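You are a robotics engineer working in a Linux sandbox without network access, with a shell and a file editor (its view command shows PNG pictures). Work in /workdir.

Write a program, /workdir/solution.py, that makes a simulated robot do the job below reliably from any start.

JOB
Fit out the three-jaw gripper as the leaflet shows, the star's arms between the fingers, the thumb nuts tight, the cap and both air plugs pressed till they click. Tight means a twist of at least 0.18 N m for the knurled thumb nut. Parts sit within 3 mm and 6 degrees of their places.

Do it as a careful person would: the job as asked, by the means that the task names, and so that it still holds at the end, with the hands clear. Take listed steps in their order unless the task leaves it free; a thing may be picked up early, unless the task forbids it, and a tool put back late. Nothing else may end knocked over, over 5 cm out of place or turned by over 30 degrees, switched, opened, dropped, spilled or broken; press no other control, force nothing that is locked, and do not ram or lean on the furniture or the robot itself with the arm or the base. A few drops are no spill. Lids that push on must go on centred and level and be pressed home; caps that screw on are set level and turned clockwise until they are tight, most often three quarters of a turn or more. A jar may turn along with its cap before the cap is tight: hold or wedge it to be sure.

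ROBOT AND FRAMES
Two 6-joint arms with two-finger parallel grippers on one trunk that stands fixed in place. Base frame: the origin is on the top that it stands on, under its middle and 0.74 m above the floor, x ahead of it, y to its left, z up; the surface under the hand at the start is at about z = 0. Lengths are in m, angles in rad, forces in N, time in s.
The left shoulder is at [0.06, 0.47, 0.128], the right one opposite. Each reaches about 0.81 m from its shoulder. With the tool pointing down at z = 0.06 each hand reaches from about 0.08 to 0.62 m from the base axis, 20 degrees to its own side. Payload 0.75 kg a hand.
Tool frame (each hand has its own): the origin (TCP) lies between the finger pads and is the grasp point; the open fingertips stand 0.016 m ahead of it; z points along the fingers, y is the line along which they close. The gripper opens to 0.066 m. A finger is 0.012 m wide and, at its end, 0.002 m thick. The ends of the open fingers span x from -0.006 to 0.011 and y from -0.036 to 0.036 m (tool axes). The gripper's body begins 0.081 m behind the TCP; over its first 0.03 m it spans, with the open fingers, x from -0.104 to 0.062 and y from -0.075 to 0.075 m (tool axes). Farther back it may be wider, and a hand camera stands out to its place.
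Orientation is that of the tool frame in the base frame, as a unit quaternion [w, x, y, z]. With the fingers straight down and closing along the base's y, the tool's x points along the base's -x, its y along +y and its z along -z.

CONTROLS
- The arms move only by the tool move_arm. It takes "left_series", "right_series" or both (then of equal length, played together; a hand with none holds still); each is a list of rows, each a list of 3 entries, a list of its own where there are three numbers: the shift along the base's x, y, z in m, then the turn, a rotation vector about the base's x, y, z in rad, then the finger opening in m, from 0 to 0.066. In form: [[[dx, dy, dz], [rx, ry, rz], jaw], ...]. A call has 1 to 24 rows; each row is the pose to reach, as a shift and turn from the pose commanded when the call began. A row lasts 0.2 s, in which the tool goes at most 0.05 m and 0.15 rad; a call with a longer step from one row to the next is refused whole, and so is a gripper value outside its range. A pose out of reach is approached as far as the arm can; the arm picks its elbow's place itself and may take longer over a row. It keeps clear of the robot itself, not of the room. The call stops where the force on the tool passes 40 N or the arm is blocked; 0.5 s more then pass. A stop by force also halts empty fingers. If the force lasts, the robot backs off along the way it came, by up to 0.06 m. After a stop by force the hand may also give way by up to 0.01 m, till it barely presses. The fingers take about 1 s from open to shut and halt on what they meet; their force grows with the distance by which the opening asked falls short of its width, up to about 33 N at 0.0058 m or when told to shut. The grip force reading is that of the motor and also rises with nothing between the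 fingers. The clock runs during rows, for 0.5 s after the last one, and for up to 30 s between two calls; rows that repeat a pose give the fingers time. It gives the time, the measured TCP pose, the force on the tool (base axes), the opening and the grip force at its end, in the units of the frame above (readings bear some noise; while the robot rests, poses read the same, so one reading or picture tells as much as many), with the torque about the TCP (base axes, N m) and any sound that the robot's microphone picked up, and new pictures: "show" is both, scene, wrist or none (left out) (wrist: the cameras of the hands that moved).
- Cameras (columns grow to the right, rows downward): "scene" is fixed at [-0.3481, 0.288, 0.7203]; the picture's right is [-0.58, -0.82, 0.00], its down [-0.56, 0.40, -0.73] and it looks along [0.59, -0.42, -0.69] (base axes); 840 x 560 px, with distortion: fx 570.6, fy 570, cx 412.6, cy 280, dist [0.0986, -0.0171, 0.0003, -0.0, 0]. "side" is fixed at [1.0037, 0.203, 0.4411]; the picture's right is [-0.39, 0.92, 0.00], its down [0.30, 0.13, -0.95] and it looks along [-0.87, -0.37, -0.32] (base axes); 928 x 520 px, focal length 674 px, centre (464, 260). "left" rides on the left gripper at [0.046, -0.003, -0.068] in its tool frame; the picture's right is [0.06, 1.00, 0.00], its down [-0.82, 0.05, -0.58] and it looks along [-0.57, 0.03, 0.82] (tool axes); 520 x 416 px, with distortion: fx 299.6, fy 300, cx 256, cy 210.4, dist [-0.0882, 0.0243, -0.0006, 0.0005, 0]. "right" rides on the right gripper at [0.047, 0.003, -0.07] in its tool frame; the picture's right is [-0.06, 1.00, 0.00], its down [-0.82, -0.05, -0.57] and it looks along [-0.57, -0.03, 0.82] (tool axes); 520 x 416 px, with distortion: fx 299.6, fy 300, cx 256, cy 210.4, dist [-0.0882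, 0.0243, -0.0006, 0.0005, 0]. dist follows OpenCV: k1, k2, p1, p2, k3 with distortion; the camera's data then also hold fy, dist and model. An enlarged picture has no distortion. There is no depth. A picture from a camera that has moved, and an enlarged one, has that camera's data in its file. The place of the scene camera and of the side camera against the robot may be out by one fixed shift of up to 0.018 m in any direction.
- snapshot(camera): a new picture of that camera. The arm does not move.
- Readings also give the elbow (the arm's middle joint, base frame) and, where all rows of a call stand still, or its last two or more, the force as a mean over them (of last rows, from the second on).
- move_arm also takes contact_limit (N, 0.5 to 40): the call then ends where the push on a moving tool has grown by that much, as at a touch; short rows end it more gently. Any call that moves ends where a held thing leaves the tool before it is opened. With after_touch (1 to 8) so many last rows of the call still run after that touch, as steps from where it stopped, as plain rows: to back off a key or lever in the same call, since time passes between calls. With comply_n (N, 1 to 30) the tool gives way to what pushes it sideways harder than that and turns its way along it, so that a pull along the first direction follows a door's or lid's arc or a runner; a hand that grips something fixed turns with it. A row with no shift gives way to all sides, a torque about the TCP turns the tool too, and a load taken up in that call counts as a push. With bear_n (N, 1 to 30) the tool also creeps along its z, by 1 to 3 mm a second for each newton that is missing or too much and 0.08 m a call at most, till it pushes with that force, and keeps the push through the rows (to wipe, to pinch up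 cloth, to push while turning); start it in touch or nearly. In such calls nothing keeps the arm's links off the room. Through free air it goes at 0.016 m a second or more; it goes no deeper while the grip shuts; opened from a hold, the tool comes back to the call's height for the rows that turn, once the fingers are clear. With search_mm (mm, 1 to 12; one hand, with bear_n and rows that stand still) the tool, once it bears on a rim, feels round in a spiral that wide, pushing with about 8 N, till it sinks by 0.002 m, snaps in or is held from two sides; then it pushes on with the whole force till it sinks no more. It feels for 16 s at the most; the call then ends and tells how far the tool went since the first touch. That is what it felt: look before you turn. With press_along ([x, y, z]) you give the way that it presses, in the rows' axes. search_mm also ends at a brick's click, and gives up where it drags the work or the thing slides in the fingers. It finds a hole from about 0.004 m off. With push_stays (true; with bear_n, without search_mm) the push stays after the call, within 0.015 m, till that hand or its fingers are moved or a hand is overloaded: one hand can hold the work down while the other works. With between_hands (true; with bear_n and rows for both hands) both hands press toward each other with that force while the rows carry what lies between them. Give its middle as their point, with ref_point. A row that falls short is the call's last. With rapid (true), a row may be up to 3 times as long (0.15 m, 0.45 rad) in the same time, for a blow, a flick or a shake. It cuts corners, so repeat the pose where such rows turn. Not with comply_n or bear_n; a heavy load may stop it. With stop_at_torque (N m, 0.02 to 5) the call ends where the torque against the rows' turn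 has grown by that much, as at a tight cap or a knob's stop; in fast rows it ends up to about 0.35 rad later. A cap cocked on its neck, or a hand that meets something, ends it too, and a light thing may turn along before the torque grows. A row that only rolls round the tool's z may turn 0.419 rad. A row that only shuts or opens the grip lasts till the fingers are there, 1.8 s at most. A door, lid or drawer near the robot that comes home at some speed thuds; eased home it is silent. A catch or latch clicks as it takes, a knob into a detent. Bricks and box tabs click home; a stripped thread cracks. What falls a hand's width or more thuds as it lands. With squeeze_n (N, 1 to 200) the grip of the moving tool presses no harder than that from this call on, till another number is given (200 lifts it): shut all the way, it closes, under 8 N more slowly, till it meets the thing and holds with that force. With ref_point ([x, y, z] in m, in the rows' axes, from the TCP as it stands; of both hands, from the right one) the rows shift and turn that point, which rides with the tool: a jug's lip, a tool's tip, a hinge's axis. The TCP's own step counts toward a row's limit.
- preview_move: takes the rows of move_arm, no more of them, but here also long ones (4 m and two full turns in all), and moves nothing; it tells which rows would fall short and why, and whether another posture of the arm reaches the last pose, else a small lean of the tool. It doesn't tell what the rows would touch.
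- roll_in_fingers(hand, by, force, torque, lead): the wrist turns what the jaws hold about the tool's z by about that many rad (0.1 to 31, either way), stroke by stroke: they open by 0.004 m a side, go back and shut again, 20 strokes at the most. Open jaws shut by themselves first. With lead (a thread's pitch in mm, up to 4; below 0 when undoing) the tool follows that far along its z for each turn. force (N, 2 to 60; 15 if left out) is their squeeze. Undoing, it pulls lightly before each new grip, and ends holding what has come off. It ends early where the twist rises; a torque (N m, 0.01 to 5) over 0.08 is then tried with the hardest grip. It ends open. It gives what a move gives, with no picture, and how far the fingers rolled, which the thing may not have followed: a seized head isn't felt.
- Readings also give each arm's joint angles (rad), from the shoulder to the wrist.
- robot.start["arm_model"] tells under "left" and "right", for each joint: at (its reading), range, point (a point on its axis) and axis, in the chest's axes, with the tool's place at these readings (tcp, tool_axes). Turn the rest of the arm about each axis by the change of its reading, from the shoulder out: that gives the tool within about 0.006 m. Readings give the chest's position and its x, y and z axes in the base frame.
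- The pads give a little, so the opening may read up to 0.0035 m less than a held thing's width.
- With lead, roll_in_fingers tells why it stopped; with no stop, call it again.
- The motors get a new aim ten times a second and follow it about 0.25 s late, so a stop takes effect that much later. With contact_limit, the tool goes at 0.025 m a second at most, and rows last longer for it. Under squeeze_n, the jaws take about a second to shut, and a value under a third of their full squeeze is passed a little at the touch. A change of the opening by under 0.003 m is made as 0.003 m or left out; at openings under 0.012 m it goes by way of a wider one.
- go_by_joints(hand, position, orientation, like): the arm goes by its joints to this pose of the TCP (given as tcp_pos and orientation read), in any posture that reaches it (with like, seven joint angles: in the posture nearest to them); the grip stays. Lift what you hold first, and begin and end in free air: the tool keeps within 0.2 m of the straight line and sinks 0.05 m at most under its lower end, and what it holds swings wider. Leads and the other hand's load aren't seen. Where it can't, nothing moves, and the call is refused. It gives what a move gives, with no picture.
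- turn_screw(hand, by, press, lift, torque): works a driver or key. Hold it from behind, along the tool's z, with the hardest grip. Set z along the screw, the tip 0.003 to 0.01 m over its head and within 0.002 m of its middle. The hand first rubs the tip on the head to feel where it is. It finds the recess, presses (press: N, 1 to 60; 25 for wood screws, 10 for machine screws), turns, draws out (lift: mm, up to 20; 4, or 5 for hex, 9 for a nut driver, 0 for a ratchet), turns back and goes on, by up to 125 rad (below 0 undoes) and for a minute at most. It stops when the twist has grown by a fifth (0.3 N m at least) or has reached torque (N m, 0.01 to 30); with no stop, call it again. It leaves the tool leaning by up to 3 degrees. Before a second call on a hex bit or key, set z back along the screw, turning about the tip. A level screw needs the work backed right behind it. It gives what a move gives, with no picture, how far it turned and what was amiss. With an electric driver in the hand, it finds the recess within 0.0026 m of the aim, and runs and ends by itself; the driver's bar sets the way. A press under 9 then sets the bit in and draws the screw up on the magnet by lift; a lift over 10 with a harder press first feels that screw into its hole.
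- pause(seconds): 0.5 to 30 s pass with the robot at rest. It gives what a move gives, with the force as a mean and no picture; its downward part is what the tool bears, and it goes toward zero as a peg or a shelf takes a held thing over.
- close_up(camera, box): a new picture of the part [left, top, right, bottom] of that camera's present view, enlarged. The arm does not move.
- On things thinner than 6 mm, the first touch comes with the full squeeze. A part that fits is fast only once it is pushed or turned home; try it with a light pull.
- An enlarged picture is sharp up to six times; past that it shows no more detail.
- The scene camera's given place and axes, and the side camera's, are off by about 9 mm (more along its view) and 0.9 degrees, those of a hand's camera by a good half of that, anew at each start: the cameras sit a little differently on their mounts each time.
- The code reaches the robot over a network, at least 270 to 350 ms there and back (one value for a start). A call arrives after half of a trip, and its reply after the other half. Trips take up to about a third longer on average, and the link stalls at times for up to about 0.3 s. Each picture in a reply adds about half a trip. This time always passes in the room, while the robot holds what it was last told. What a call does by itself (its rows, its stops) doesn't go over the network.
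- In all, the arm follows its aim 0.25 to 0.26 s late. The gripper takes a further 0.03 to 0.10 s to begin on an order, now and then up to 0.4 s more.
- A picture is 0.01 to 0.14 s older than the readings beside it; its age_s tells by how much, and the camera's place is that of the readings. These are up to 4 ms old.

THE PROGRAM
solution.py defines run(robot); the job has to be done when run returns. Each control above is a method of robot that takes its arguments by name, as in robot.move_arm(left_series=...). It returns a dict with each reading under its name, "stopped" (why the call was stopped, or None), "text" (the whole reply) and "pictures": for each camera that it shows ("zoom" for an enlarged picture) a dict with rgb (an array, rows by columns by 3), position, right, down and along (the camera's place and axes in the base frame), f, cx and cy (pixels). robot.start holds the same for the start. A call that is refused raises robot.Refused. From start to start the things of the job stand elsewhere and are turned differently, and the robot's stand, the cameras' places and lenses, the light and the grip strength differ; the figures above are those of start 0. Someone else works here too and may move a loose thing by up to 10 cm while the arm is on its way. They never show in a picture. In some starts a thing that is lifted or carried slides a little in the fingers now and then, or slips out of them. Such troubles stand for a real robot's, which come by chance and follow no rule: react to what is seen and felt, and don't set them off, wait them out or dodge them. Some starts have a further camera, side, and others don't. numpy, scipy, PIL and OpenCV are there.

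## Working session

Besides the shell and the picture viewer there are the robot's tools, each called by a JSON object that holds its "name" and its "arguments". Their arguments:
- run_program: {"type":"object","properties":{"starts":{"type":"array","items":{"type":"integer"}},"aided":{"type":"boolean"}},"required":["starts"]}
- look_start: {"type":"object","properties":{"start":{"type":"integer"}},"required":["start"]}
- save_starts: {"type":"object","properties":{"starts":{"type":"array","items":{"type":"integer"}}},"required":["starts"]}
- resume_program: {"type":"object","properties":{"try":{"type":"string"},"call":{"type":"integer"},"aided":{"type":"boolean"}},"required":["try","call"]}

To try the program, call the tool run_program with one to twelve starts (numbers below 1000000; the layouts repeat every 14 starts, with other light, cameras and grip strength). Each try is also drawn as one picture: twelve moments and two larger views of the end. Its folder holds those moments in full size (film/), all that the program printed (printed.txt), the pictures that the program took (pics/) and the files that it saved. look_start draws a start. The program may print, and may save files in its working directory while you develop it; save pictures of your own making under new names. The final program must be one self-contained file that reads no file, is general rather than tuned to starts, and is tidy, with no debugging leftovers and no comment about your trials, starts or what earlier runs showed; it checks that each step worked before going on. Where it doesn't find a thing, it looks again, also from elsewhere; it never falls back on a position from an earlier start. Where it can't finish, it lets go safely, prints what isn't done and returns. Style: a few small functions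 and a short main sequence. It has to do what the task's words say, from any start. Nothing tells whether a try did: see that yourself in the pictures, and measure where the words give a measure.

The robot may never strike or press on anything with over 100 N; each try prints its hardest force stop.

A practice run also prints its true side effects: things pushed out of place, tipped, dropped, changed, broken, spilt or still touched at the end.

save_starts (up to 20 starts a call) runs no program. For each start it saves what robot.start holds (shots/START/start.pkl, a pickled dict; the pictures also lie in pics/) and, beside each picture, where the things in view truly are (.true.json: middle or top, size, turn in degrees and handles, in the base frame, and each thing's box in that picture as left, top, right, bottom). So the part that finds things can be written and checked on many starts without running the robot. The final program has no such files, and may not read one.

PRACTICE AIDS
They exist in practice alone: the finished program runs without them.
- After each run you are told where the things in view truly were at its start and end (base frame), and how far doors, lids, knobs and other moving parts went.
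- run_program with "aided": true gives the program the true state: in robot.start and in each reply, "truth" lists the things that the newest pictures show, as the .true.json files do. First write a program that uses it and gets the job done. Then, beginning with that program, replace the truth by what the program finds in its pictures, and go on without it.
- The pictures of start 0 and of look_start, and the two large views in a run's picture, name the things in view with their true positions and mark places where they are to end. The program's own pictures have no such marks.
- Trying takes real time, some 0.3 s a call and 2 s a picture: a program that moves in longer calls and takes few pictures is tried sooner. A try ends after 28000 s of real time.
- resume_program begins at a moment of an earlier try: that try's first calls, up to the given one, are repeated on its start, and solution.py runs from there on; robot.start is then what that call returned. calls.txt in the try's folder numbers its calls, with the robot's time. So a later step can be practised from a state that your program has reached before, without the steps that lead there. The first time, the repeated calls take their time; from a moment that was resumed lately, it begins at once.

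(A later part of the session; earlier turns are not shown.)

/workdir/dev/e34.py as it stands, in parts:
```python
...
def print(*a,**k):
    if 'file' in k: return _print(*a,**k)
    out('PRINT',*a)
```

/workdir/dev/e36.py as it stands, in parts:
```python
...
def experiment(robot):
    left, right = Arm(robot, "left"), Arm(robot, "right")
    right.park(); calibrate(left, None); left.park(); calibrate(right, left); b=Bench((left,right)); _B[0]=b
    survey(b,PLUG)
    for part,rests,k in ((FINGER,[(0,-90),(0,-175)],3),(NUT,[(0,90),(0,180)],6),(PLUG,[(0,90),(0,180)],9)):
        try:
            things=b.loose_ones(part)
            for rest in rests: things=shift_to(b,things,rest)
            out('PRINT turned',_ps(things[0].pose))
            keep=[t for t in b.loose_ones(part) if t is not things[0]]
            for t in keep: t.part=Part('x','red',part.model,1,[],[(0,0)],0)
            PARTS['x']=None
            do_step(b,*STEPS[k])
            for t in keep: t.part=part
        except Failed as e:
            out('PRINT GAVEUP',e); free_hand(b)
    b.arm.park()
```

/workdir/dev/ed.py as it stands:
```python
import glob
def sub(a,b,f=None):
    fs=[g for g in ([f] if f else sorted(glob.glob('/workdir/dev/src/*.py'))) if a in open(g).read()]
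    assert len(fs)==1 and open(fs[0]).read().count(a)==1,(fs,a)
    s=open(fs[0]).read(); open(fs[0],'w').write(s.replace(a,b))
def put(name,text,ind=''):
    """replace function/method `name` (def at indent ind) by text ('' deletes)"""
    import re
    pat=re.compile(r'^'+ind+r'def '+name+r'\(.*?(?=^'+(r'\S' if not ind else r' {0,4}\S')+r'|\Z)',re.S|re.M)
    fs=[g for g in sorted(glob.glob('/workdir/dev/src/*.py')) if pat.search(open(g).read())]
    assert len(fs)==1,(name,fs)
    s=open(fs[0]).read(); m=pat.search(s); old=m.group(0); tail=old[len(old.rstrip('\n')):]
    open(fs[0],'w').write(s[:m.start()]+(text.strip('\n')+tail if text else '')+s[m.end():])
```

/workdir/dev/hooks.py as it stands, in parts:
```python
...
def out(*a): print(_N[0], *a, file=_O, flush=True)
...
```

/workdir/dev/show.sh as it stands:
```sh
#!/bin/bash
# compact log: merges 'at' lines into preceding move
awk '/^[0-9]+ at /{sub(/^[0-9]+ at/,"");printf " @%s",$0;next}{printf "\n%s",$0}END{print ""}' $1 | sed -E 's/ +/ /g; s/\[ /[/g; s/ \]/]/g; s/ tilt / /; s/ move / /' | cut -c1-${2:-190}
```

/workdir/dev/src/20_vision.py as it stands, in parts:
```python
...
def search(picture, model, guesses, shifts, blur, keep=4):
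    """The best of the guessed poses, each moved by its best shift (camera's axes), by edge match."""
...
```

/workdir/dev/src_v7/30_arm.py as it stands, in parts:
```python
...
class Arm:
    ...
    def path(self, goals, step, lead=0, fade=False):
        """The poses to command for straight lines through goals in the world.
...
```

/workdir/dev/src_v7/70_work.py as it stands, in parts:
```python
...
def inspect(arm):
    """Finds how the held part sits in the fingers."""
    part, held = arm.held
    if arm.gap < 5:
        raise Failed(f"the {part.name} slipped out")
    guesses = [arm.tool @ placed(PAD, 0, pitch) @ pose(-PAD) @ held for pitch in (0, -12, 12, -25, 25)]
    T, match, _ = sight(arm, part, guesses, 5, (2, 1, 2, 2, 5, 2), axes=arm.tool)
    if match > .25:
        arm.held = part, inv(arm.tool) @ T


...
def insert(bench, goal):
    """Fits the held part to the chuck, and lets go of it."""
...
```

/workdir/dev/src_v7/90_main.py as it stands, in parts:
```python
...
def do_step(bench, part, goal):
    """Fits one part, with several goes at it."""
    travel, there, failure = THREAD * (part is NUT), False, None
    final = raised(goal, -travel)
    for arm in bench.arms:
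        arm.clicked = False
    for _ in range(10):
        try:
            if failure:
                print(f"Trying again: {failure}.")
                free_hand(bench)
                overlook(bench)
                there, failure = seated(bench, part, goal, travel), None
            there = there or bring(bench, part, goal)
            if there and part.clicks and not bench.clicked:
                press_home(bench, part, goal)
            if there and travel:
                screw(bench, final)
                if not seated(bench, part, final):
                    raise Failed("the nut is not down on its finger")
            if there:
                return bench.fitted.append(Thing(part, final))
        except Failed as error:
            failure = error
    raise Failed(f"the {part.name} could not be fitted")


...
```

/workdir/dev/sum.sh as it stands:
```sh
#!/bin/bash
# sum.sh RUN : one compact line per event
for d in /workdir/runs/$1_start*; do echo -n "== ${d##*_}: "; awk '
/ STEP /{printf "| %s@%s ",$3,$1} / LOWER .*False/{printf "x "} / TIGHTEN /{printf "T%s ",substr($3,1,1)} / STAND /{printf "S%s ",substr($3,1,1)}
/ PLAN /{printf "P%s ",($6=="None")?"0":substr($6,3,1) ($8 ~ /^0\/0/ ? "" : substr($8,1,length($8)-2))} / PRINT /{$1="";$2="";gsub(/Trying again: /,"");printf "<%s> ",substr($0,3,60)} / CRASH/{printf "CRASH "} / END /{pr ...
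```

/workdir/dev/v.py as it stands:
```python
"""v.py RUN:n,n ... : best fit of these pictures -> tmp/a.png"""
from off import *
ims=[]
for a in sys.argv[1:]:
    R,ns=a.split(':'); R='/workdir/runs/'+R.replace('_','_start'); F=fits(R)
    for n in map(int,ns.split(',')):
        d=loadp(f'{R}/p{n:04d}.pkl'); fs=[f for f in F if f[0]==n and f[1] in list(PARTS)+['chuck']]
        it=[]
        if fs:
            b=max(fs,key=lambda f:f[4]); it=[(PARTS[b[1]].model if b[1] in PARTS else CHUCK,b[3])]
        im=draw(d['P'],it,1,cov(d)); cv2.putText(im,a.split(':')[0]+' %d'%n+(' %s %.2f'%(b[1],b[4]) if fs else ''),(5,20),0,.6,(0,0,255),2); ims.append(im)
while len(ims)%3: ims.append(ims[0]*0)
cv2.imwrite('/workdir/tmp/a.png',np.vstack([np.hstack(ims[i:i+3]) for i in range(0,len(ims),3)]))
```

{"name": "run_program", "arguments": {"starts": [67,68]}}

```text
start 67: the program crashed; ended at 517 s after 205 calls; force stops 0; side effects: grip finger is still touched; picture: runs/028_start67/film.png
truly, at the start (base frame, m): green spring middle [0.219, 0.246, 0.021], turned -16.0 degrees; pusher star middle [0.027, -0.221, 0.006], turned 108.0 degrees; gripper finger middle [0.251, -0.156, 0.015], turned 161.0 degrees; gripper finger middle [0.297, -0.22, 0.015], turned -152.0 degrees; gripper finger middle [0.214, -0.301, 0.015], turned -179.0 degrees; red cap middle [0.21, 0.196, 0.019], turned -170.0 degrees; knurled thumb nut middle [0.165, 0.132, 0.027], turned -170.0 degrees; knurled thumb nut middle [0.155, 0.186, 0.027], turned -170.0 degrees; knurled thumb nut middle [0.145, 0.24, 0.027], turned -170.0 degrees; blue air plug middle [0.005, 0.163, 0.027], turned -178.0 degrees; blue air plug middle [0.003, 0.213, 0.027], turned -178.0 degrees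; parts board middle [0.183, 0.191, 0.01], turned 100.0 degrees; plug holder middle [0.004, 0.188, 0.013], turned 92.0 degrees
truly, at the end (base frame, m): green spring middle [0.219, 0.246, 0.021], turned -16.0 degrees; pusher star middle [0.027, -0.221, 0.006], turned 108.0 degrees; gripper finger middle [0.251, -0.156, 0.015], turned 161.0 degrees; gripper finger middle [0.297, -0.22, 0.015], turned -152.0 degrees; gripper finger middle [0.163, 0.037, 0.148], turned 60.0 degrees; red cap middle [0.21, 0.196, 0.019], turned -170.0 degrees; knurled thumb nut middle [0.165, 0.132, 0.027], turned -170.0 degrees; knurled thumb nut middle [0.155, 0.186, 0.027], turned -170.0 degrees; knurled thumb nut middle [0.145, 0.24, 0.027], turned -170.0 degrees; blue air plug middle [0.005, 0.163, 0.027], turned -178.0 degrees; blue air plug middle [0.003, 0.213, 0.027], turned -178.0 degrees; parts board middle [0.183, 0.191, 0.01], turned 100.0 degrees; plug holder middle [0.004, 0.188, 0.013], turned 92.0 degrees; leaflet middle [-0.204, 0.043, 0.133], turned 85.0 degrees
Traceback (most recent call last):
  File "solution.py", line 1389, in run
    try: (globals().get('experiment') or _run0)(robot)
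         ~~~~~~~~~~~~~~~~~~~~~~~~~~~~~~~~~~~~~~^^^^^^^
  File "solution.py", line 1415, in experiment
    do_step(b,*STEPS[k])
    ~~~~~~~^^^^^^^^^^^^^
  File "solution.py", line 1355, in g
    r=f(*a,**k)
  File "solution.py", line 1291, in do_step
    there = there or bring(bench, part, goal)
                     ~~~~~^^^^^^^^^^^^^^^^^^^
  File "solution.py", line 1177, in bring
    insert(bench, way[-1])
    ~~~~~~^^^^^^^^^^^^^^^^
  File "solution.py", line 1119, in insert
    trim(bench, (*goal[:2, 3], part.entry))
    ~~~~^^^^^^^^^^^^^^^^^^^^^^^^^^^^^^^^^^^
  File "solution.py", line 1355, in g
    r=f(*a,**k)
  File "solution.py", line 1033, in trim
    T, match = fit(picture, CHUCK, inv(arm.camera), (3, 3, 3, .3, .3, .3), 3, arm.covers(others))
               ~~~^^^^^^^^^^^^^^^^^^^^^^^^^^^^^^^^^^^^^^^^^^^^^^^^^^^^^^^^^^^^^^^^^^^^^^^^^^^^^^^
  File "solution.py", line 1349, in fit
    _pk.dump((_N[0], next((n for n, p in PARTS.items() if p.model is model), 'chuck' if model is CHUCK else 'other'), guess, T, m), _F); _F.flush()
                     ~~~~^^^^^^^^^^^^^^^^^^^^^^^^^^^^^^^^^^^^^^^^^^^^^^^^^^^^^^^^^^^^^^^^^^^^^^^^^^^^^^^^^^^^^^^^^^^
  File "solution.py", line 1349, in <genexpr>
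    _pk.dump((_N[0], next((n for n, p in PARTS.items() if p.model is model), 'chuck' if model is CHUCK else 'other'), guess, T, m), _F); _F.flush()
                                                          ^^^^^^^
AttributeError: 'NoneType' object has no attribute 'model'

start 68: the program crashed; ended at 479 s after 191 calls; force stops 0; side effects: grip finger is still touched; picture: runs/028_start68/film.png
truly, at the start (base frame, m): green spring middle [0.268, 0.126, 0.009], turned 30.0 degrees; pusher star middle [0.078, -0.2, 0.006], turned 5.0 degrees; gripper finger middle [0.254, -0.153, 0.015], turned -150.0 degrees; gripper finger middle [0.1, -0.094, 0.015], turned 167.0 degrees; gripper finger middle [0.171, -0.261, 0.015], turned -68.0 degrees; red cap middle [0.326, 0.275, 0.019], turned -169.0 degrees; knurled thumb nut middle [0.281, 0.21, 0.027], turned -169.0 degrees; knurled thumb nut middle [0.271, 0.264, 0.027], turned -169.0 degrees; knurled thumb nut middle [0.27, 0.329, 0.027], turned -5.0 degrees; blue air plug middle [0.167, 0.218, 0.027], turned 169.0 degrees; blue air plug middle [0.177, 0.267, 0.027], turned 169.0 degrees; parts board middle [0.298, 0.269, 0.01], turned 101.0 degrees; plug holder middle [0.172, 0.242, 0.013], turned 79.0 degrees
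truly, at the end (base frame, m): green spring middle [0.268, 0.126, 0.009], turned 30.0 degrees; pusher star middle [0.078, -0.2, 0.006], turned 5.0 degrees; gripper finger middle [0.254, -0.153, 0.015], turned -150.0 degrees; gripper finger middle [0.1, -0.094, 0.015], turned 167.0 degrees; gripper finger middle [0.161, 0.09, 0.146], turned 60.0 degrees; red cap middle [0.326, 0.275, 0.019], turned -169.0 degrees; knurled thumb nut middle [0.281, 0.21, 0.027], turned -169.0 degrees; knurled thumb nut middle [0.271, 0.264, 0.027], turned -169.0 degrees; knurled thumb nut middle [0.27, 0.329, 0.027], turned -5.0 degrees; blue air plug middle [0.167, 0.218, 0.027], turned 169.0 degrees; blue air plug middle [0.177, 0.267, 0.027], turned 169.0 degrees; plug holder middle [0.172, 0.242, 0.013], turned 79.0 degrees; parts board middle [0.298, 0.269, 0.01], turned 101.0 degrees; leaflet middle [-0.173, 0.14, 0.133], turned 93.0 degrees
Traceback (most recent call last):
  File "solution.py", line 1389, in run
    try: (globals().get('experiment') or _run0)(robot)
         ~~~~~~~~~~~~~~~~~~~~~~~~~~~~~~~~~~~~~~^^^^^^^
  File "solution.py", line 1415, in experiment
    do_step(b,*STEPS[k])
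    ~~~~~~~^^^^^^^^^^^^^
  File "solution.py", line 1355, in g
    r=f(*a,**k)
  File "solution.py", line 1291, in do_step
    there = there or bring(bench, part, goal)
                     ~~~~~^^^^^^^^^^^^^^^^^^^
  File "solution.py", line 1177, in bring
    insert(bench, way[-1])
    ~~~~~~^^^^^^^^^^^^^^^^
  File "solution.py", line 1119, in insert
    trim(bench, (*goal[:2, 3], part.entry))
    ~~~~^^^^^^^^^^^^^^^^^^^^^^^^^^^^^^^^^^^
  File "solution.py", line 1355, in g
    r=f(*a,**k)
  File "solution.py", line 1033, in trim
    T, match = fit(picture, CHUCK, inv(arm.camera), (3, 3, 3, .3, .3, .3), 3, arm.covers(others))
               ~~~^^^^^^^^^^^^^^^^^^^^^^^^^^^^^^^^^^^^^^^^^^^^^^^^^^^^^^^^^^^^^^^^^^^^^^^^^^^^^^^
  File "solution.py", line 1349, in fit
    _pk.dump((_N[0], next((n for n, p in PARTS.items() if p.model is model), 'chuck' if model is CHUCK else 'other'), guess, T, m), _F); _F.flush()
                     ~~~~^^^^^^^^^^^^^^^^^^^^^^^^^^^^^^^^^^^^^^^^^^^^^^^^^^^^^^^^^^^^^^^^^^^^^^^^^^^^^^^^^^^^^^^^^^^
  File "solution.py", line 1349, in <genexpr>
    _pk.dump((_N[0], next((n for n, p in PARTS.items() if p.model is model), 'chuck' if model is CHUCK else 'other'), guess, T, m), _F); _F.flush()
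                                                          ^^^^^^^
AttributeError: 'NoneType' object has no attribute 'model'
```

```bash
cd /workdir && dev/sum.sh 028 | cut -c1-1800
```

```text
== start67: Pr40/50 Pl40/45 <turned [204.8 122.5 33. ] lean 175 yaw 60> | finger@123 P0 P0 Pl45/40 P0 P0 P0 P0 P0 Pl45/50 P0 P0 Pr10/10 P0 Pr40/50 Pl10/10 CRASH END 205 740
== start68: Pr40/50 Pl40/45 <turned [224.5 69. 32.9] lean 175 yaw 40> | finger@111 P0 P0 Pl45/40 P0 P0 P0 P0 P0 Pl45/50 P0 P0 Pr10/10 P0 Pr50/40 Pl CRASH END 191 666
```

```bash
cd /workdir && sed -i "s/PARTS\['x'\]=None/PARTS['x']=keep[0].part if keep else part/; s/((FINGER,\[(0,-90),(0,-175)\],3),(NUT/((NUT/" dev/e36.py && sed -i 's/    for _ in range(10):\n        try/X/' dev/src/90_main.py && python3 - <<'EOF'
import sys; sys.path.insert(0,'/workdir/dev')
from ed import *
sub('''    for _ in range(10):
        try:''','''    for _ in range(14):
        try:''')
EOF
dev/build.sh dev/e36.py
```

```text
(no output)
```

{"name": "run_program", "arguments": {"starts": [67,68]}}

```text
start 67: the program ran to its end; ended at 789 s after 351 calls; force stops 0; side effects: none; picture: runs/029_start67/film.png
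truly, at the start (base frame, m): green spring middle [0.219, 0.246, 0.021], turned -16.0 degrees; pusher star middle [0.027, -0.221, 0.006], turned 108.0 degrees; gripper finger middle [0.251, -0.156, 0.015], turned 161.0 degrees; gripper finger middle [0.297, -0.22, 0.015], turned -152.0 degrees; gripper finger middle [0.214, -0.301, 0.015], turned -179.0 degrees; red cap middle [0.21, 0.196, 0.019], turned -170.0 degrees; knurled thumb nut middle [0.165, 0.132, 0.027], turned -170.0 degrees; knurled thumb nut middle [0.155, 0.186, 0.027], turned -170.0 degrees; knurled thumb nut middle [0.145, 0.24, 0.027], turned -170.0 degrees; blue air plug middle [0.005, 0.163, 0.027], turned -178.0 degrees; blue air plug middle [0.003, 0.213, 0.027], turned -178.0 degrees; parts board middle [0.183, 0.191, 0.01], turned 100.0 degrees; plug holder middle [0.004, 0.188, 0.013], turned 92.0 degrees
truly, at the end (base frame, m): green spring middle [0.219, 0.246, 0.021], turned -16.0 degrees; pusher star middle [0.027, -0.221, 0.006], turned 108.0 degrees; gripper finger middle [0.251, -0.156, 0.015], turned 161.0 degrees; gripper finger middle [0.297, -0.22, 0.015], turned -152.0 degrees; gripper finger middle [0.214, -0.301, 0.015], turned -179.0 degrees; red cap middle [0.21, 0.196, 0.019], turned -170.0 degrees; knurled thumb nut middle [0.165, 0.132, 0.027], turned -170.0 degrees; knurled thumb nut middle [0.155, 0.186, 0.027], turned -170.0 degrees; knurled thumb nut middle [0.169, 0.05, 0.124], turned 134.0 degrees; blue air plug middle [0.005, 0.162, 0.027], turned -178.0 degrees; blue air plug middle [0.211, -0.03, 0.076], turned -74.0 degrees; parts board middle [0.183, 0.191, 0.01], turned 100.0 degrees; plug holder middle [0.004, 0.187, 0.013], turned 92.0 degrees

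start 68: the program ran to its end; ended at 889 s after 399 calls; force stops 0; side effects: none; picture: runs/029_start68/film.png
truly, at the start (base frame, m): green spring middle [0.268, 0.126, 0.009], turned 30.0 degrees; pusher star middle [0.078, -0.2, 0.006], turned 5.0 degrees; gripper finger middle [0.254, -0.153, 0.015], turned -150.0 degrees; gripper finger middle [0.1, -0.094, 0.015], turned 167.0 degrees; gripper finger middle [0.171, -0.261, 0.015], turned -68.0 degrees; red cap middle [0.326, 0.275, 0.019], turned -169.0 degrees; knurled thumb nut middle [0.281, 0.21, 0.027], turned -169.0 degrees; knurled thumb nut middle [0.271, 0.264, 0.027], turned -169.0 degrees; knurled thumb nut middle [0.27, 0.329, 0.027], turned -5.0 degrees; blue air plug middle [0.167, 0.218, 0.027], turned 169.0 degrees; blue air plug middle [0.177, 0.267, 0.027], turned 169.0 degrees; parts board middle [0.298, 0.269, 0.01], turned 101.0 degrees; plug holder middle [0.172, 0.242, 0.013], turned 79.0 degrees
truly, at the end (base frame, m): green spring middle [0.268, 0.126, 0.009], turned 30.0 degrees; pusher star middle [0.078, -0.2, 0.006], turned 5.0 degrees; gripper finger middle [0.254, -0.153, 0.015], turned -150.0 degrees; gripper finger middle [0.1, -0.094, 0.015], turned 167.0 degrees; gripper finger middle [0.171, -0.261, 0.015], turned -68.0 degrees; red cap middle [0.326, 0.275, 0.019], turned -169.0 degrees; knurled thumb nut middle [0.17, 0.1, 0.124], turned -180.0 degrees; knurled thumb nut middle [0.271, 0.264, 0.027], turned -169.0 degrees; knurled thumb nut middle [0.27, 0.329, 0.027], turned -5.0 degrees; blue air plug middle [0.211, 0.02, 0.076], turned 89.0 degrees; blue air plug middle [0.177, 0.266, 0.027], turned 169.0 degrees; parts board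 middle [0.299, 0.269, 0.01], turned 101.0 degrees; plug holder middle [0.172, 0.242, 0.013], turned 79.0 degrees
Trying again: the nut does not sit well.
```

```bash
cd /workdir && dev/sum.sh 029 | cut -c1-1800; grep -h -E 'inspect|PLAN|RECOG' runs/029_start67/out.txt | tail -42 | sed -E 's/\[0\.[0-9, .]*\]//' | cut -c1-170
```

```text
== start67: Pl50/40 Pr40/50 <turned [153.2 -68.7 30.2] lean 180 yaw 160> | nut@130 P0 P0 Pl50/40 Pr42/50 Pr36/40 Pl40/50 Pr40/50 <turned [140.3 -63.7 36.7] lean 179 yaw 140> | plug@271 P0 P0 Pl49/40 Pr40/50 END 351 855
== start68: Pl50/40 Pr40/50 <turned [ 183.5 -109.3 30. ] lean 180 yaw 120> | nut@106 P0 P0 Pr50/40 Pl42/50 <the nut does not sit well.> P0 P0 Pl48/40 Pr40/50 Pl50/40 Pr40/50 <turned [ 187.1 -109.4 33.7] lean 180 yaw 120> | plug@311 P0 P0 Pl50/40 Pr40/50 END 399 917
67 RECOG nut [-15. 248.  18.] [  8.4 251.1  14.2] lean 0 yaw 10  
68 RECOG nut [ 23. 187.  18.] [ 18.4 197.6  14.6] lean 0 yaw 10  
69 RECOG nut [  5. 139.  18.] [ 28.4 144.1  15. ] lean 0 yaw 10  
74 RECOG plug [-139.  211.   18.] [-132.2  220.7   11.2] lean 0 yaw 10  
76 PLAN nut cpu 6 ('left', 'tilt 50/40', 'from', '[  8.4 251.1  14.2] lean 0 yaw 25', 'to', '[233.8  -6.7  13.1] lean 90 yaw -123')
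79 RECOG nut [ 10. 251.  36.] [ 12.1 249.7  13.6] lean 0 yaw 25  (array([ 3.7, -1.4, -0.6]), array([ 0., -0., -0.]))
85 inspect 0.78 [-15.8  -0.2  27.7] [-0.2 -0.1  0.8] [-0.1 -0.6 -0.1]
89 inspect 0.63 [-15.8  -0.1  27.6] [ 0.   0.  -0.2] [-0.1 -0.2 -0.1]
105 PLAN nut cpu 1 ('right', 'tilt 40/50', 'from', '[233.8  -8.3  14.6] lean 90 yaw -90', 'to', '[152.5 -68.6  30. ] lean 180 yaw 160')
109 RECOG nut [223.  10.  16.] [234.2  -6.6  13.2] lean 90 yaw -90  (array([ 0.4,  1.8, -1.4]), array([ 0. ,  0. , -0.6]))
123 inspect 0.42 [ 7.7 -0.4  9.6] [ 0.3 -0.3  2.6] [-0.  -0.5 -0. ]
126 inspect 0.5 [ 7.7 -0.4  9.6] [-0.  0.  0.] [-0.1  0.2 -0.1]
130 PLAN nut cpu 1 None
130 PLAN nut cpu 1 None
135 PLAN nut cpu 1 ('left', 'tilt 50/40', 'from', '[153.2 -68.7  30.2] lean 180 yaw -125', 'to', '[212.2  30.7  13.1] lean 90 yaw -60')
139 RECOG nut [152. -68.   9.] [154.5 -68.8  31.1] lean 180 yaw -125  (array([ 1.3, -0.2,  0.8]), array([-0. , -0. ,  0.2]))
148 inspect 0.49 [ 8.  -0.2  7.5] [-0.1 -0.1  0.2] [-0.1  0.4 -0.1]
152 inspect 0.44 [ 8.  -0.2  7.5] [-0.1 -0.   0. ] [ 0.  -0.2  0. ]
166 PLAN nut cpu 1 ('right', 'tilt 42/50', 'from', '[211.5  29.3  12.8] lean 90 yaw 28', 'to', '[ 34.5  59.8 108. ] lean 0 yaw 75')
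170 RECOG nut [222.  11.  11.] [208.4  31.2   8.2] lean 74 yaw -63  (array([-3.1,  1.9, -4.6]), array([-20.7,   5.5,  -4.7]))
172 PLAN nut cpu 1 ('right', 'tilt 36/40', 'from', '[208.4  31.2   8.2] lean 74 yaw -19', 'to', '[ 34.5  59.8 108. ] lean 0 yaw 75')
174 RECOG nut [218.  12.  13.] [208.3  31.6   7.9] lean 74 yaw -19  (array([-0.1,  0.4, -0.3]), array([-0. , -0. , -0.2]))
184 inspect 0.6 [18.3 -0.3 29.5] [-0.8 -0.4  0.9] [ 0.  -0.4 -0. ]
188 inspect 0.56 [18.3 -0.3 29.5] [-0.  0. -0.] [-0.  -0.1  0. ]
215 PLAN plug cpu 3 ('left', 'tilt 40/50', 'from', '[-132.2  220.7   11.2] lean 0 yaw -65', 'to', '[211.2  -9.8   8. ] lean 90 yaw -163')
218 RECOG plug [-130.  221.   33.] [-132.4  222.4   10.3] lean 0 yaw -65  (array([-0.1,  1.7, -0.8]), array([ 0., -0., -0.]))
229 inspect 0.61 [-14.2  -0.1  31.3] [-0.2 -0.9  0.5] 
233 inspect 0.78 [-14.4  -0.2  31.9] [-0.2 -0.1  0.6] [ 0.2 -0.4  0.2]
249 PLAN plug cpu 1 ('right', 'tilt 40/50', 'from', '[211.9 -10.9   9.3] lean 90 yaw -77', 'to', '[140.4 -65.1  34. ] lean 180 yaw 140')
252 RECOG plug [216.  11.  11.] [212.1  -9.2   8.2] lean 90 yaw -77  (array([ 0.2,  1.7, -1.2]), array([ 0. , -0. ,  0.2]))
260 inspect 0.38 [ 9.  -0.6  8.3] [-1.4 -1.2  1.1] [-0.1 -1.1 -0.1]
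264 inspect 0.33 [10.  -0.8  7.1] [ 1.1 -0.2 -1.2] [-0.4 -0.5 -0.5]
271 PLAN plug cpu 2 None
271 PLAN plug cpu 2 None
275 PLAN plug cpu 3 ('left', 'tilt 49/40', 'from', '[140.3 -63.7  36.7] lean 179 yaw -130', 'to', '[211.9  31.2   8. ] lean 90 yaw -60')
279 RECOG plug [139. -62.  15.] [139.3 -64.6  34.1] lean 179 yaw -132  (array([-1.1, -0.9, -2.6]), array([-0. , -0. , -1.9]))
287 inspect 0.27 [6.9 0.9 7.3] [-0.2  0.5 -0.1] [2.6 1.5 3.1]
291 inspect 0.37 [7.3 0.8 7.1] [ 0.4 -0.1 -0.2] [-1.5 -1.  -1.7]
304 PLAN plug cpu 0 ('right', 'tilt 40/50', 'from', '[212.4  30.5   9.1] lean 90 yaw 114', 'to', '[ 76.  -20.   58.8] lean 0 yaw -45')
308 RECOG plug [223.  11.   7.] [214.7  29.4   7.9] lean 90 yaw 116  (array([ 2.3, -1.1, -1.2]), array([0. , 0. , 1.8]))
317 inspect 0.55 [-18.9  -0.7  30.1] [-1.8  0.5  3.3] [ 0.1 -0.2  0.1]
322 inspect 0.56 [-18.7  -0.6  31.9]  [-0.1  1.1 -0.1]
```

```bash
cd /workdir && for s in 67 68; do grep -B1 ' inspect ' runs/029_start$s/out.txt | grep -o 'gap [0-9.]*' | tr '\n' ' '; echo; done; dev/show.sh runs/029_start68/out.txt 170 | awk '$1>=135 && $1<=200' | sed -E 's/\[0\.[0-9, .]*\]//' | grep -v ' ? '
```

```text
gap 24.5 gap 24.5 gap 13.2 gap 13.2 gap 13.7 gap 13.7 gap 25.2 gap 25.2 gap 14.4 gap 14.4 gap 7.7 gap 6.7 gap 6.7 gap 6.7 gap 14.4 gap 14.4 
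gap 24.9 gap 24.9 gap 13.3 gap 13.3 gap 13.3 gap 13.3 gap 24.9 gap 24.9 gap 13.3 gap 13.3 gap 24.4 gap 24.4 gap 14.2 gap 14.2 gap 6.7 gap 6.7 gap 6.4 gap 6.4 gap 14.2 gap 14.2 
135 RECOG nut [219. -44. 11.] [211. -66.5 16.3] lean 90 yaw -30  (array([3.2, -4
136 . l 3 t353 [226.9 -17.1 35.3] [-9.4 -37.2] F [-4.8 5.6 2.5] tz-0.19 w-66 gap 42.9 
137 . l 2 t355 [228.7 -20.8 38.2] [-8.9 -37.3] F [-6.3 6.4 2.6] tz-0.09 w-66 gap 42.9 
138 . l 3 t356 [227.3 -32. 26.2] [-9. -37.3] F [-4.7 6.8 3.1] tz-0.20 w-66 gap 42.9 
139 . l 2 t357 [227. -35.9 23.5] [-8.8 -37.4] F [-4.1 6.6 3.1] tz-0.20 w-66 gap 42.9 
140 . l 1 t359 [227.8 -37. 24.2] [-8.7 -37.7] F [-3.1 4. 2.] tz-0.04 w-66 gap 24.9 
141 . l 7 t361 [228.9 -38.5 58.4] [-8.8 -37.3] F [-0.9 1.1 -5.9] tz0.19 w-73 gap 24.9 
142 inspect 0.63 [20.7 1. 28.9] [-0.4 -0.8 1.2] [-0. 0.1 0.]
143 . l 24 t367 [176.3 -11.1 186.] [0.2 -35.1] F [7.1 -7.5 0.] tz-0.05 w-67 gap 24.9 
144 . l 24 t373 [68.8 47.1 180.5] [11.1 -38.2] F [3.1 -6.9 0.8] tz0.03 w-21 gap 24.9 
145 . l 10 t376 [32.1 67.8 176.7] [11.1 -41.4] F [1.2 -5.6 1.1] tz0.03 w-5 gap 24.9 
146 . l 2 t377 [31.3 68. 172.] [11. -42.6] F [0.6 -4.3 1.4] tz0.00 w-3 gap 24.9 
147 inspect 0.62 [20.6 1. 29.] [-0.1 0. 0.1] [0. -0.1 -0.]
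148 trim  [0. 0. 0.] [0. 0. -0.]
149 . l 1 t379 [30.8 68.1 170.8] [10.9 -42.8] F [0.8 -0.5 3.] tz-0.01 w-4 gap 24.9 @ [-0.5 -0.4 28.5] [-0.7 -0.1 -0.2]
150 . l 1 t380 [31.1 68.3 166.9] [11. -42.6] F  tz0.03 w-4 gap 24.9 @ [-0.1 0. 24.5] [-0.3 -0. -0.1]
151 . l 1 t382 [31.7 68.7 162.] [11.4 -42.4] F  tz-0.02 w-7 gap 24.9 @ [0.6 0.6 19.6] [-0.1 -0.2 0.2]
152 . l 1 t383 [32.2 68.2 157.1] [11.4 -42.4] F [-0.3 0.7 3.9] tz0.00 w-7 gap 24.9 @ [1.1 0.1 14.7] [-0.1 -0.2 0.3]
153 . l 1 t384 [29.1 67.5 154.2] [10.8 -42.5] F [-1. -0.9 2.8] tz-0.02 w-5 gap 24.9 @ [-2.1 -0.6 11.8] [-0.1 -0.1 -0.5]
154 . l 1 t385 [29.4 67.5 151.7] [10.4 -42.4] F [-0.7 -0.3 4.2] tz-0.05 w-1 gap 24.9 @ [-2.1 -0.5 9.2] [0.1 0.3 -0.7]
155 . l 1 t386 [32.6 68.5 151.2] [11.2 -42.2] F [-0.1 0.1 3.4] tz0.02 w-6 gap 24.9 @ [1.3 0.6 8.7] 
156 . l 1 t387 [32.1 68.5 150.3] [11.2 -42.2] F  tz0.04 w-6 gap 24.9 @ [0.7 0.6 7.8] [0.1 0.2 0.4]
157 . l 1 t388 [31.2 67.7 149.9] [11.1 -42.6] F [-0.1 0. 3.9] tz-0.04 w-6 gap 24.9 @ [0. -0.5 7.5] [-0.4 -0.1 -0.]
158 . l 1 t389 [31.9 68.4 148.1] [11.6 -42.4] F [0.1 -0.2 3.2] tz0.05 w-11 gap 24.9 @  [-0.2 -0.3 0.4]
159 . l 1 t390 [29.5 68.5 146.3] [10.9 -42.4] F  tz0.02 w-6 gap 24.9 @ [-1.9 0.4 3.9] [0. 0.1 -0.1]
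160 . l 1 t391 [30.4 67.9 144.4] [10.8 -42.3] F [-0.6 1.5 2.2] tz-0.03 w-5 gap 24.9 @ [-1. -0. 1.9] [0.2 0.2 -0.1]
161 . l 1 t392 [31.6 67.5 141.9] [11. -42.4] F  tz0.05 w-5 gap 24.9 @ [0.3 -0.5 -0.5] [-0.1 0.1 0.]
162 . l 1 t394 [31.9 67.5 138.9] [11.1 -42.4] F [-0.2 -0.3 4.1] tz0.06 w-6 gap 24.9 @ [0.6 -0.6 -3.5] [-0.1 0.1 0.1]
163 . l 1 t395 [31.2 67.7 135.4] [10.9 -42.3] F [-0.1 -0.3 3.7] tz0.08 w-4 gap 24.9 @ [-0.1 -0.3 -7.] [0.1 0. -0.3]
164 . l 2 t396 [31. 68.3 132.2] [10.9 -42.4] F [-0.3 -0.4 4.4] tz0.09 w-4 gap 24.9 @ [-0.3 0.2 -10.2] [-0. -0.1 -0.3]
165 . l 2 t397 [31.8 67.4 130.8] [11.1 -42.7] F [-3.6 10. 12.9] tz0.28 w-7 gap 24.9 @ [0.5 -0.9 -11.6] [-0.5 -0.1 -0.]
165 LOWER nut True
166 . l 1 t398 [27. 68.7 129.4] [10.5 -42.3] F [0.7 -1.2 -2.2] tz-0.07 w-7 gap 24.9 
167 . l 1 t400 [27.2 70.8 127.8] [10.6 -41.7] F [0.6 2.1 -4.6] tz-0.05 w-9 gap 42.9 
168 . l 8 t402 [25.4 69. 181.4] [10.4 -42.7] F [1.9 -1. -5.9] tz0.01 w-4 gap 42.9 
169 SIGHT nut 0.09 0.12 [1. 0.2 0.6] [1.2 -0.5 -0.]
169 PRINT Trying again: the nut does not sit well.
170 . l 24 t408 [22.1 25. 213.5] [3. -10.7] F [-0.5 9.1 -4.3] tz0.02 w-2 gap 66.1 
171 . l 8 t411 [20.2 11.2 210.1]  F [-1.3 10.3 -4.6] tz0.00 w0 gap 66.1 
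172 . l 0 t412 [20.3 11.1 208.6] [-0.1 0.7] F [0. -0.2 3.4] tz0.01 w0 gap 66.1 
173 trim  [-0.7 0.8 -0.4] [-0.1 -0.1 -0.1]
174 SIGHT nut 0.11 0.28 [-3.8 -0.9 -8.3] [-0.4 0.3 -0.]
175 . l 24 t419 [-13.3 166.4 298.4]  F [-0.1 -7.1 3.2] tz0.02 w-4 gap 66.1 
176 . l 4 t420 [-20.1 199.8 300.] [-0.1 0.7] F [0.6 -6.4 3.4] tz0.08 w-3 gap 66.1 
178 RECOG nut [-22. 106. 18.] [-25.7 110.3 32.1] lean 145 yaw 123  
178 SCAN ['star', 'finger', 'finger', 'finger', 'cap', 'plug', 'plug', 'x', 'x', 'spring', 'nut']
179 . l 14 t428 [86.3 255.5 301.2] [-0.1 0.2] F [-3.4 2.7 -6.5] tz0.02 w-2 gap 66.1 
180 SCAN ['star', 'finger', 'finger', 'finger', 'cap', 'plug', 'plug', 'x', 'x', 'spring', 'nut']
181 . l 13 t432 [1.2 301.4 302.7] [-0. 0.5] F [3. -4.4 3.5] tz0.03 w-2 gap 66.1 
182 SCAN ['star', 'finger', 'finger', 'finger', 'cap', 'plug', 'plug', 'x', 'x', 'spring', 'nut']
183 . l 20 t437 [148.6 333.4 225.1] [-1.1 0.6] F [6. -3.4 4.] tz0.02 w-2 gap 66.1 
184 . r 20 t442 [-34.5 -284.9 301.4] [-0.1 -0.8] F [-0.7 -6.1 -6.] tz-0.03 w2 gap 66.1 
185 SCAN ['star', 'finger', 'finger', 'finger', 'cap', 'plug', 'plug', 'x', 'x', 'spring', 'nut']
186 . r 11 t446 [72. -331.9 301.5] [-0.5 -0.5] F [-4.2 -4.2 -6.3] tz-0.01 w2 gap 66.1 
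187 SCAN ['star', 'finger', 'finger', 'finger', 'cap', 'plug', 'plug', 'x', 'x', 'spring', 'nut']
188 . r 13 t450 [-12.1 -378.4 303.1] [-0.3 -0.5] F [3.2 3.3 4.8] tz-0.01 w1 gap 66.1 
189 SCAN ['star', 'finger', 'finger', 'finger', 'cap', 'plug', 'plug', 'x', 'x', 'spring', 'nut']
189 PLAN nut cpu 1 None
189 PLAN nut cpu 1 None
192 . r 21 t458 [136.4 -408.6 226.] [-1.2 -0.5] F [6.9 4.9 3.9] tz0.03 w1 gap 66.1 
194 PLAN nut cpu 1 ('left', 'tilt 48/40', 'from', '[-25.7 110.3 32.1] lean 145 yaw -176', 'to', '[211.2 -18.7 13.1] lean 90 yaw -80')
195 . l 24 t465 [19.3 133.8 174.8] [-36.7 -23.2] F [0.2 -0.7 3.3] tz-0.21 w-19 gap 29.9 
196 . l 8 t467 [20.6 133.6 68.6] [-36.2 -22.8] F [-0.1 0.8 3.5] tz-0.14 w-3 gap 29.9 
197 RECOG nut [-22. 100. 13.] [-23.8 108.7 33.] lean 145 yaw -176  (array([1.9, -1
198 . l 3 t472 [2.5 118.1 49.7] [-36.2 -22.8] F [1.7 0.4 3.6] tz-0.18 w-1 gap 29.9 
199 . l 4 t474 [-9.5 110.5 37.3] [-36.3 -23.2] F [1.7 -0.4 4.6] tz-0.19 w1 gap 29.9 
200 . l 1 t475 [-11.1 109. 34.1] [-36.1 -23.4] F [2. 0. 3.6] tz-0.23 w1 gap 29.9 
```

```bash
cd /workdir && cat > dev/t60.py <<'EOF'
import glob,re,collections,numpy as np
D=collections.defaultdict(list)
for f in sorted(glob.glob('/workdir/runs/02[1-9]_*/out.txt')):
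    last=None
    for l in open(f):
        if re.match(r'\d+ at ',l): last=float(re.search(r'\[([^]]*)\]',l)[1].split()[2])
        m=re.match(r'(\d+) LOWER (\w+) (\w+)',l)
        if m and last is not None: D[m[2],m[3]].append((last,f[14:-8].replace('start','')+':'+m[1]))
for k,v in sorted(D.items()):
    v.sort(); z=[a for a,_ in v]; print(k,len(v),np.percentile(z,[5,50,95]).round(1),v[:5])
EOF
python3 dev/t60.py; cd dev; python3 v.py 029_68:147,169,174
```

```text
('cap', 'True') 36 [-0.5  0.7  1.7] [(-1.2, '026_62:205'), (-0.6, '022_50:178'), (-0.5, '021_31:274'), (-0.3, '026_59:177'), (-0.3, '026_64:174')]
('finger', 'False') 7 [ 6.8  9.4 22.4] [(6.5, '021_38:438'), (7.6, '021_32:462'), (8.5, '026_60:254'), (9.4, '022_50:250'), (20.8, '022_43:310')]
('finger', 'True') 107 [-2.  -0.7  0.8] [(-4.2, '026_59:256'), (-2.7, '026_65:242'), (-2.1, '026_59:218'), (-2.1, '026_62:280'), (-2.0, '021_30:381')]
('nut', 'False') 12 [3.5 4.7 6.1] [(3.2, '021_29:765'), (3.8, '021_30:556'), (4.0, '026_61:362'), (4.5, '021_29:917'), (4.6, '026_56:515')]
('nut', 'True') 108 [-0.7  0.6  1.9] [(-11.6, '029_68:165'), (-2.3, '029_67:205'), (-1.9, '021_32:663'), (-1.7, '026_56:649'), (-1.1, '027_38:1256')]
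('plug', 'False') 21 [-0.6 14.1 15.9] [(-1.2, '022_48:904'), (-0.6, '023_48:100'), (0.5, '024_48:171'), (1.2, '023_48:269'), (1.5, '023_48:302')]
('plug', 'True') 81 [-2.6  0.2  1.5] [(-5.2, '021_32:731'), (-4.5, '022_50:896'), (-3.0, '022_49:713'), (-2.8, '021_28:1116'), (-2.6, '021_30:768')]
('spring', 'True') 35 [-1.3  0.1  1.4] [(-1.9, '021_31:142'), (-1.6, '021_30:134'), (-1.2, '026_62:114'), (-0.9, '021_38:174'), (-0.7, '022_44:102')]
('star', 'False') 1 [7.1 7.1 7.1] [(7.1, '021_38:287')]
('star', 'True') 36 [-3.2 -1.4  0.1] [(-19.4, '027_38:851'), (-3.5, '026_65:134'), (-3.1, '022_50:143'), (-2.8, '022_42:166'), (-2.8, '022_52:149')]
```

View /workdir/tmp/a.png

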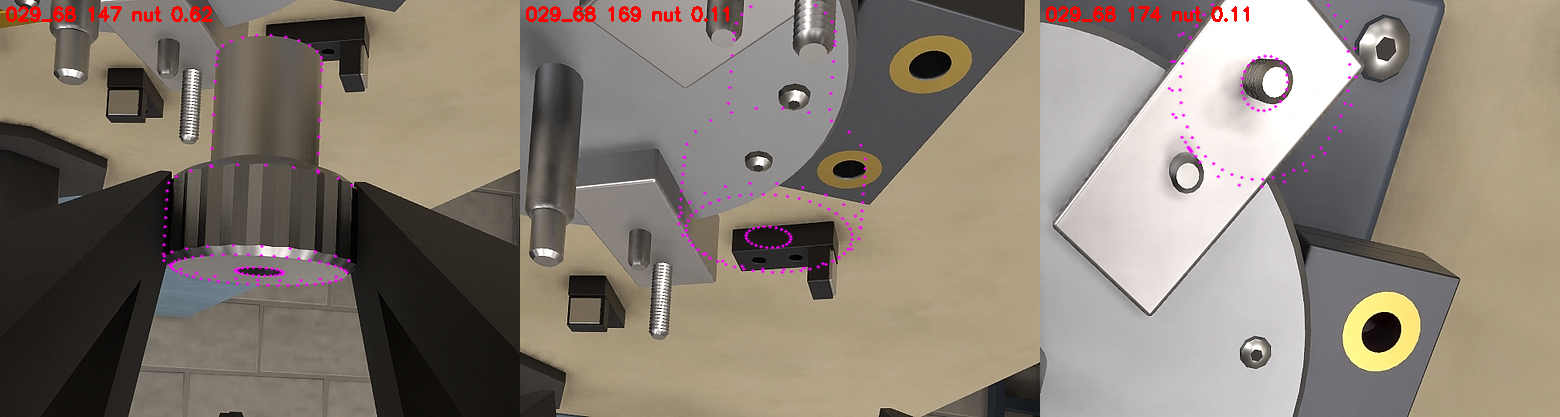

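```bash
cd /workdir && cat > dev/p_tmp.py <<'EOF'
from ed import *
sub('''        if arm.gap < 5:
            break
        wait''','''        if arm.gap < 5 or at[2] < goal[2, 3] - 7:       # it has slipped out or given way in the fingers
            break
        wait''')
EOF
cd dev && python3 p_tmp.py; cd ..; awk 'length>110{print FILENAME": "FNR": "$0}' dev/src/*.py; python3 -m pyflakes --version; python3 -m pycodestyle --version
```

```text
dev/src/00_geometry.py: 106:         return self.edges + [line((*at, z0), (*at, z1), n) for at in zip(x + r * np.cos(sides), y + r * np.sin(sides))]
dev/src/15_parts.py: 30:         self.leanings = [(0, pitch) for pitch in (35, 55, 110, 130, 150) if turns > 3 and pitch < rests[-1][1]]
dev/src/15_parts.py: 65: for kind, length in ((CAP, 14), (NUT, 30), (PLUG, 34)):                 # end to end, for one that is hemmed in
dev/src/15_parts.py: 67: for kind, stem in ((NUT, 14), (PLUG, 8)):                               # by the stem, for one that stands on its head
dev/src/20_vision.py: 65:         """The mask of each of COLOURS, and of all that is neither table nor blue, given the table's colour."""
dev/src/30_arm.py: 128:                   orientation=self.reading("orientation").tolist(), like=self.reading("joint angles").tolist())
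dev/src/30_arm.py: 168:         halfway = self.base @ self.forward(np.mean([self.joints if end is None else end for end in ends], 0))[0]
dev/src/30_arm.py: 186:         short = aims and re.search(r"short: rows? (\d+)", self.call("preview_move", **self.series(aims))["text"])
dev/src/60_plan.py: 71:     bare = 4 * cv2.distanceTransform(np.pad(bench.ground == 0, 1).astype(np.uint8), cv2.DIST_L2, 3)[1:-1, 1:-1]
python3.13: No module named pyflakes
python3.13: No module named pycodestyle
```

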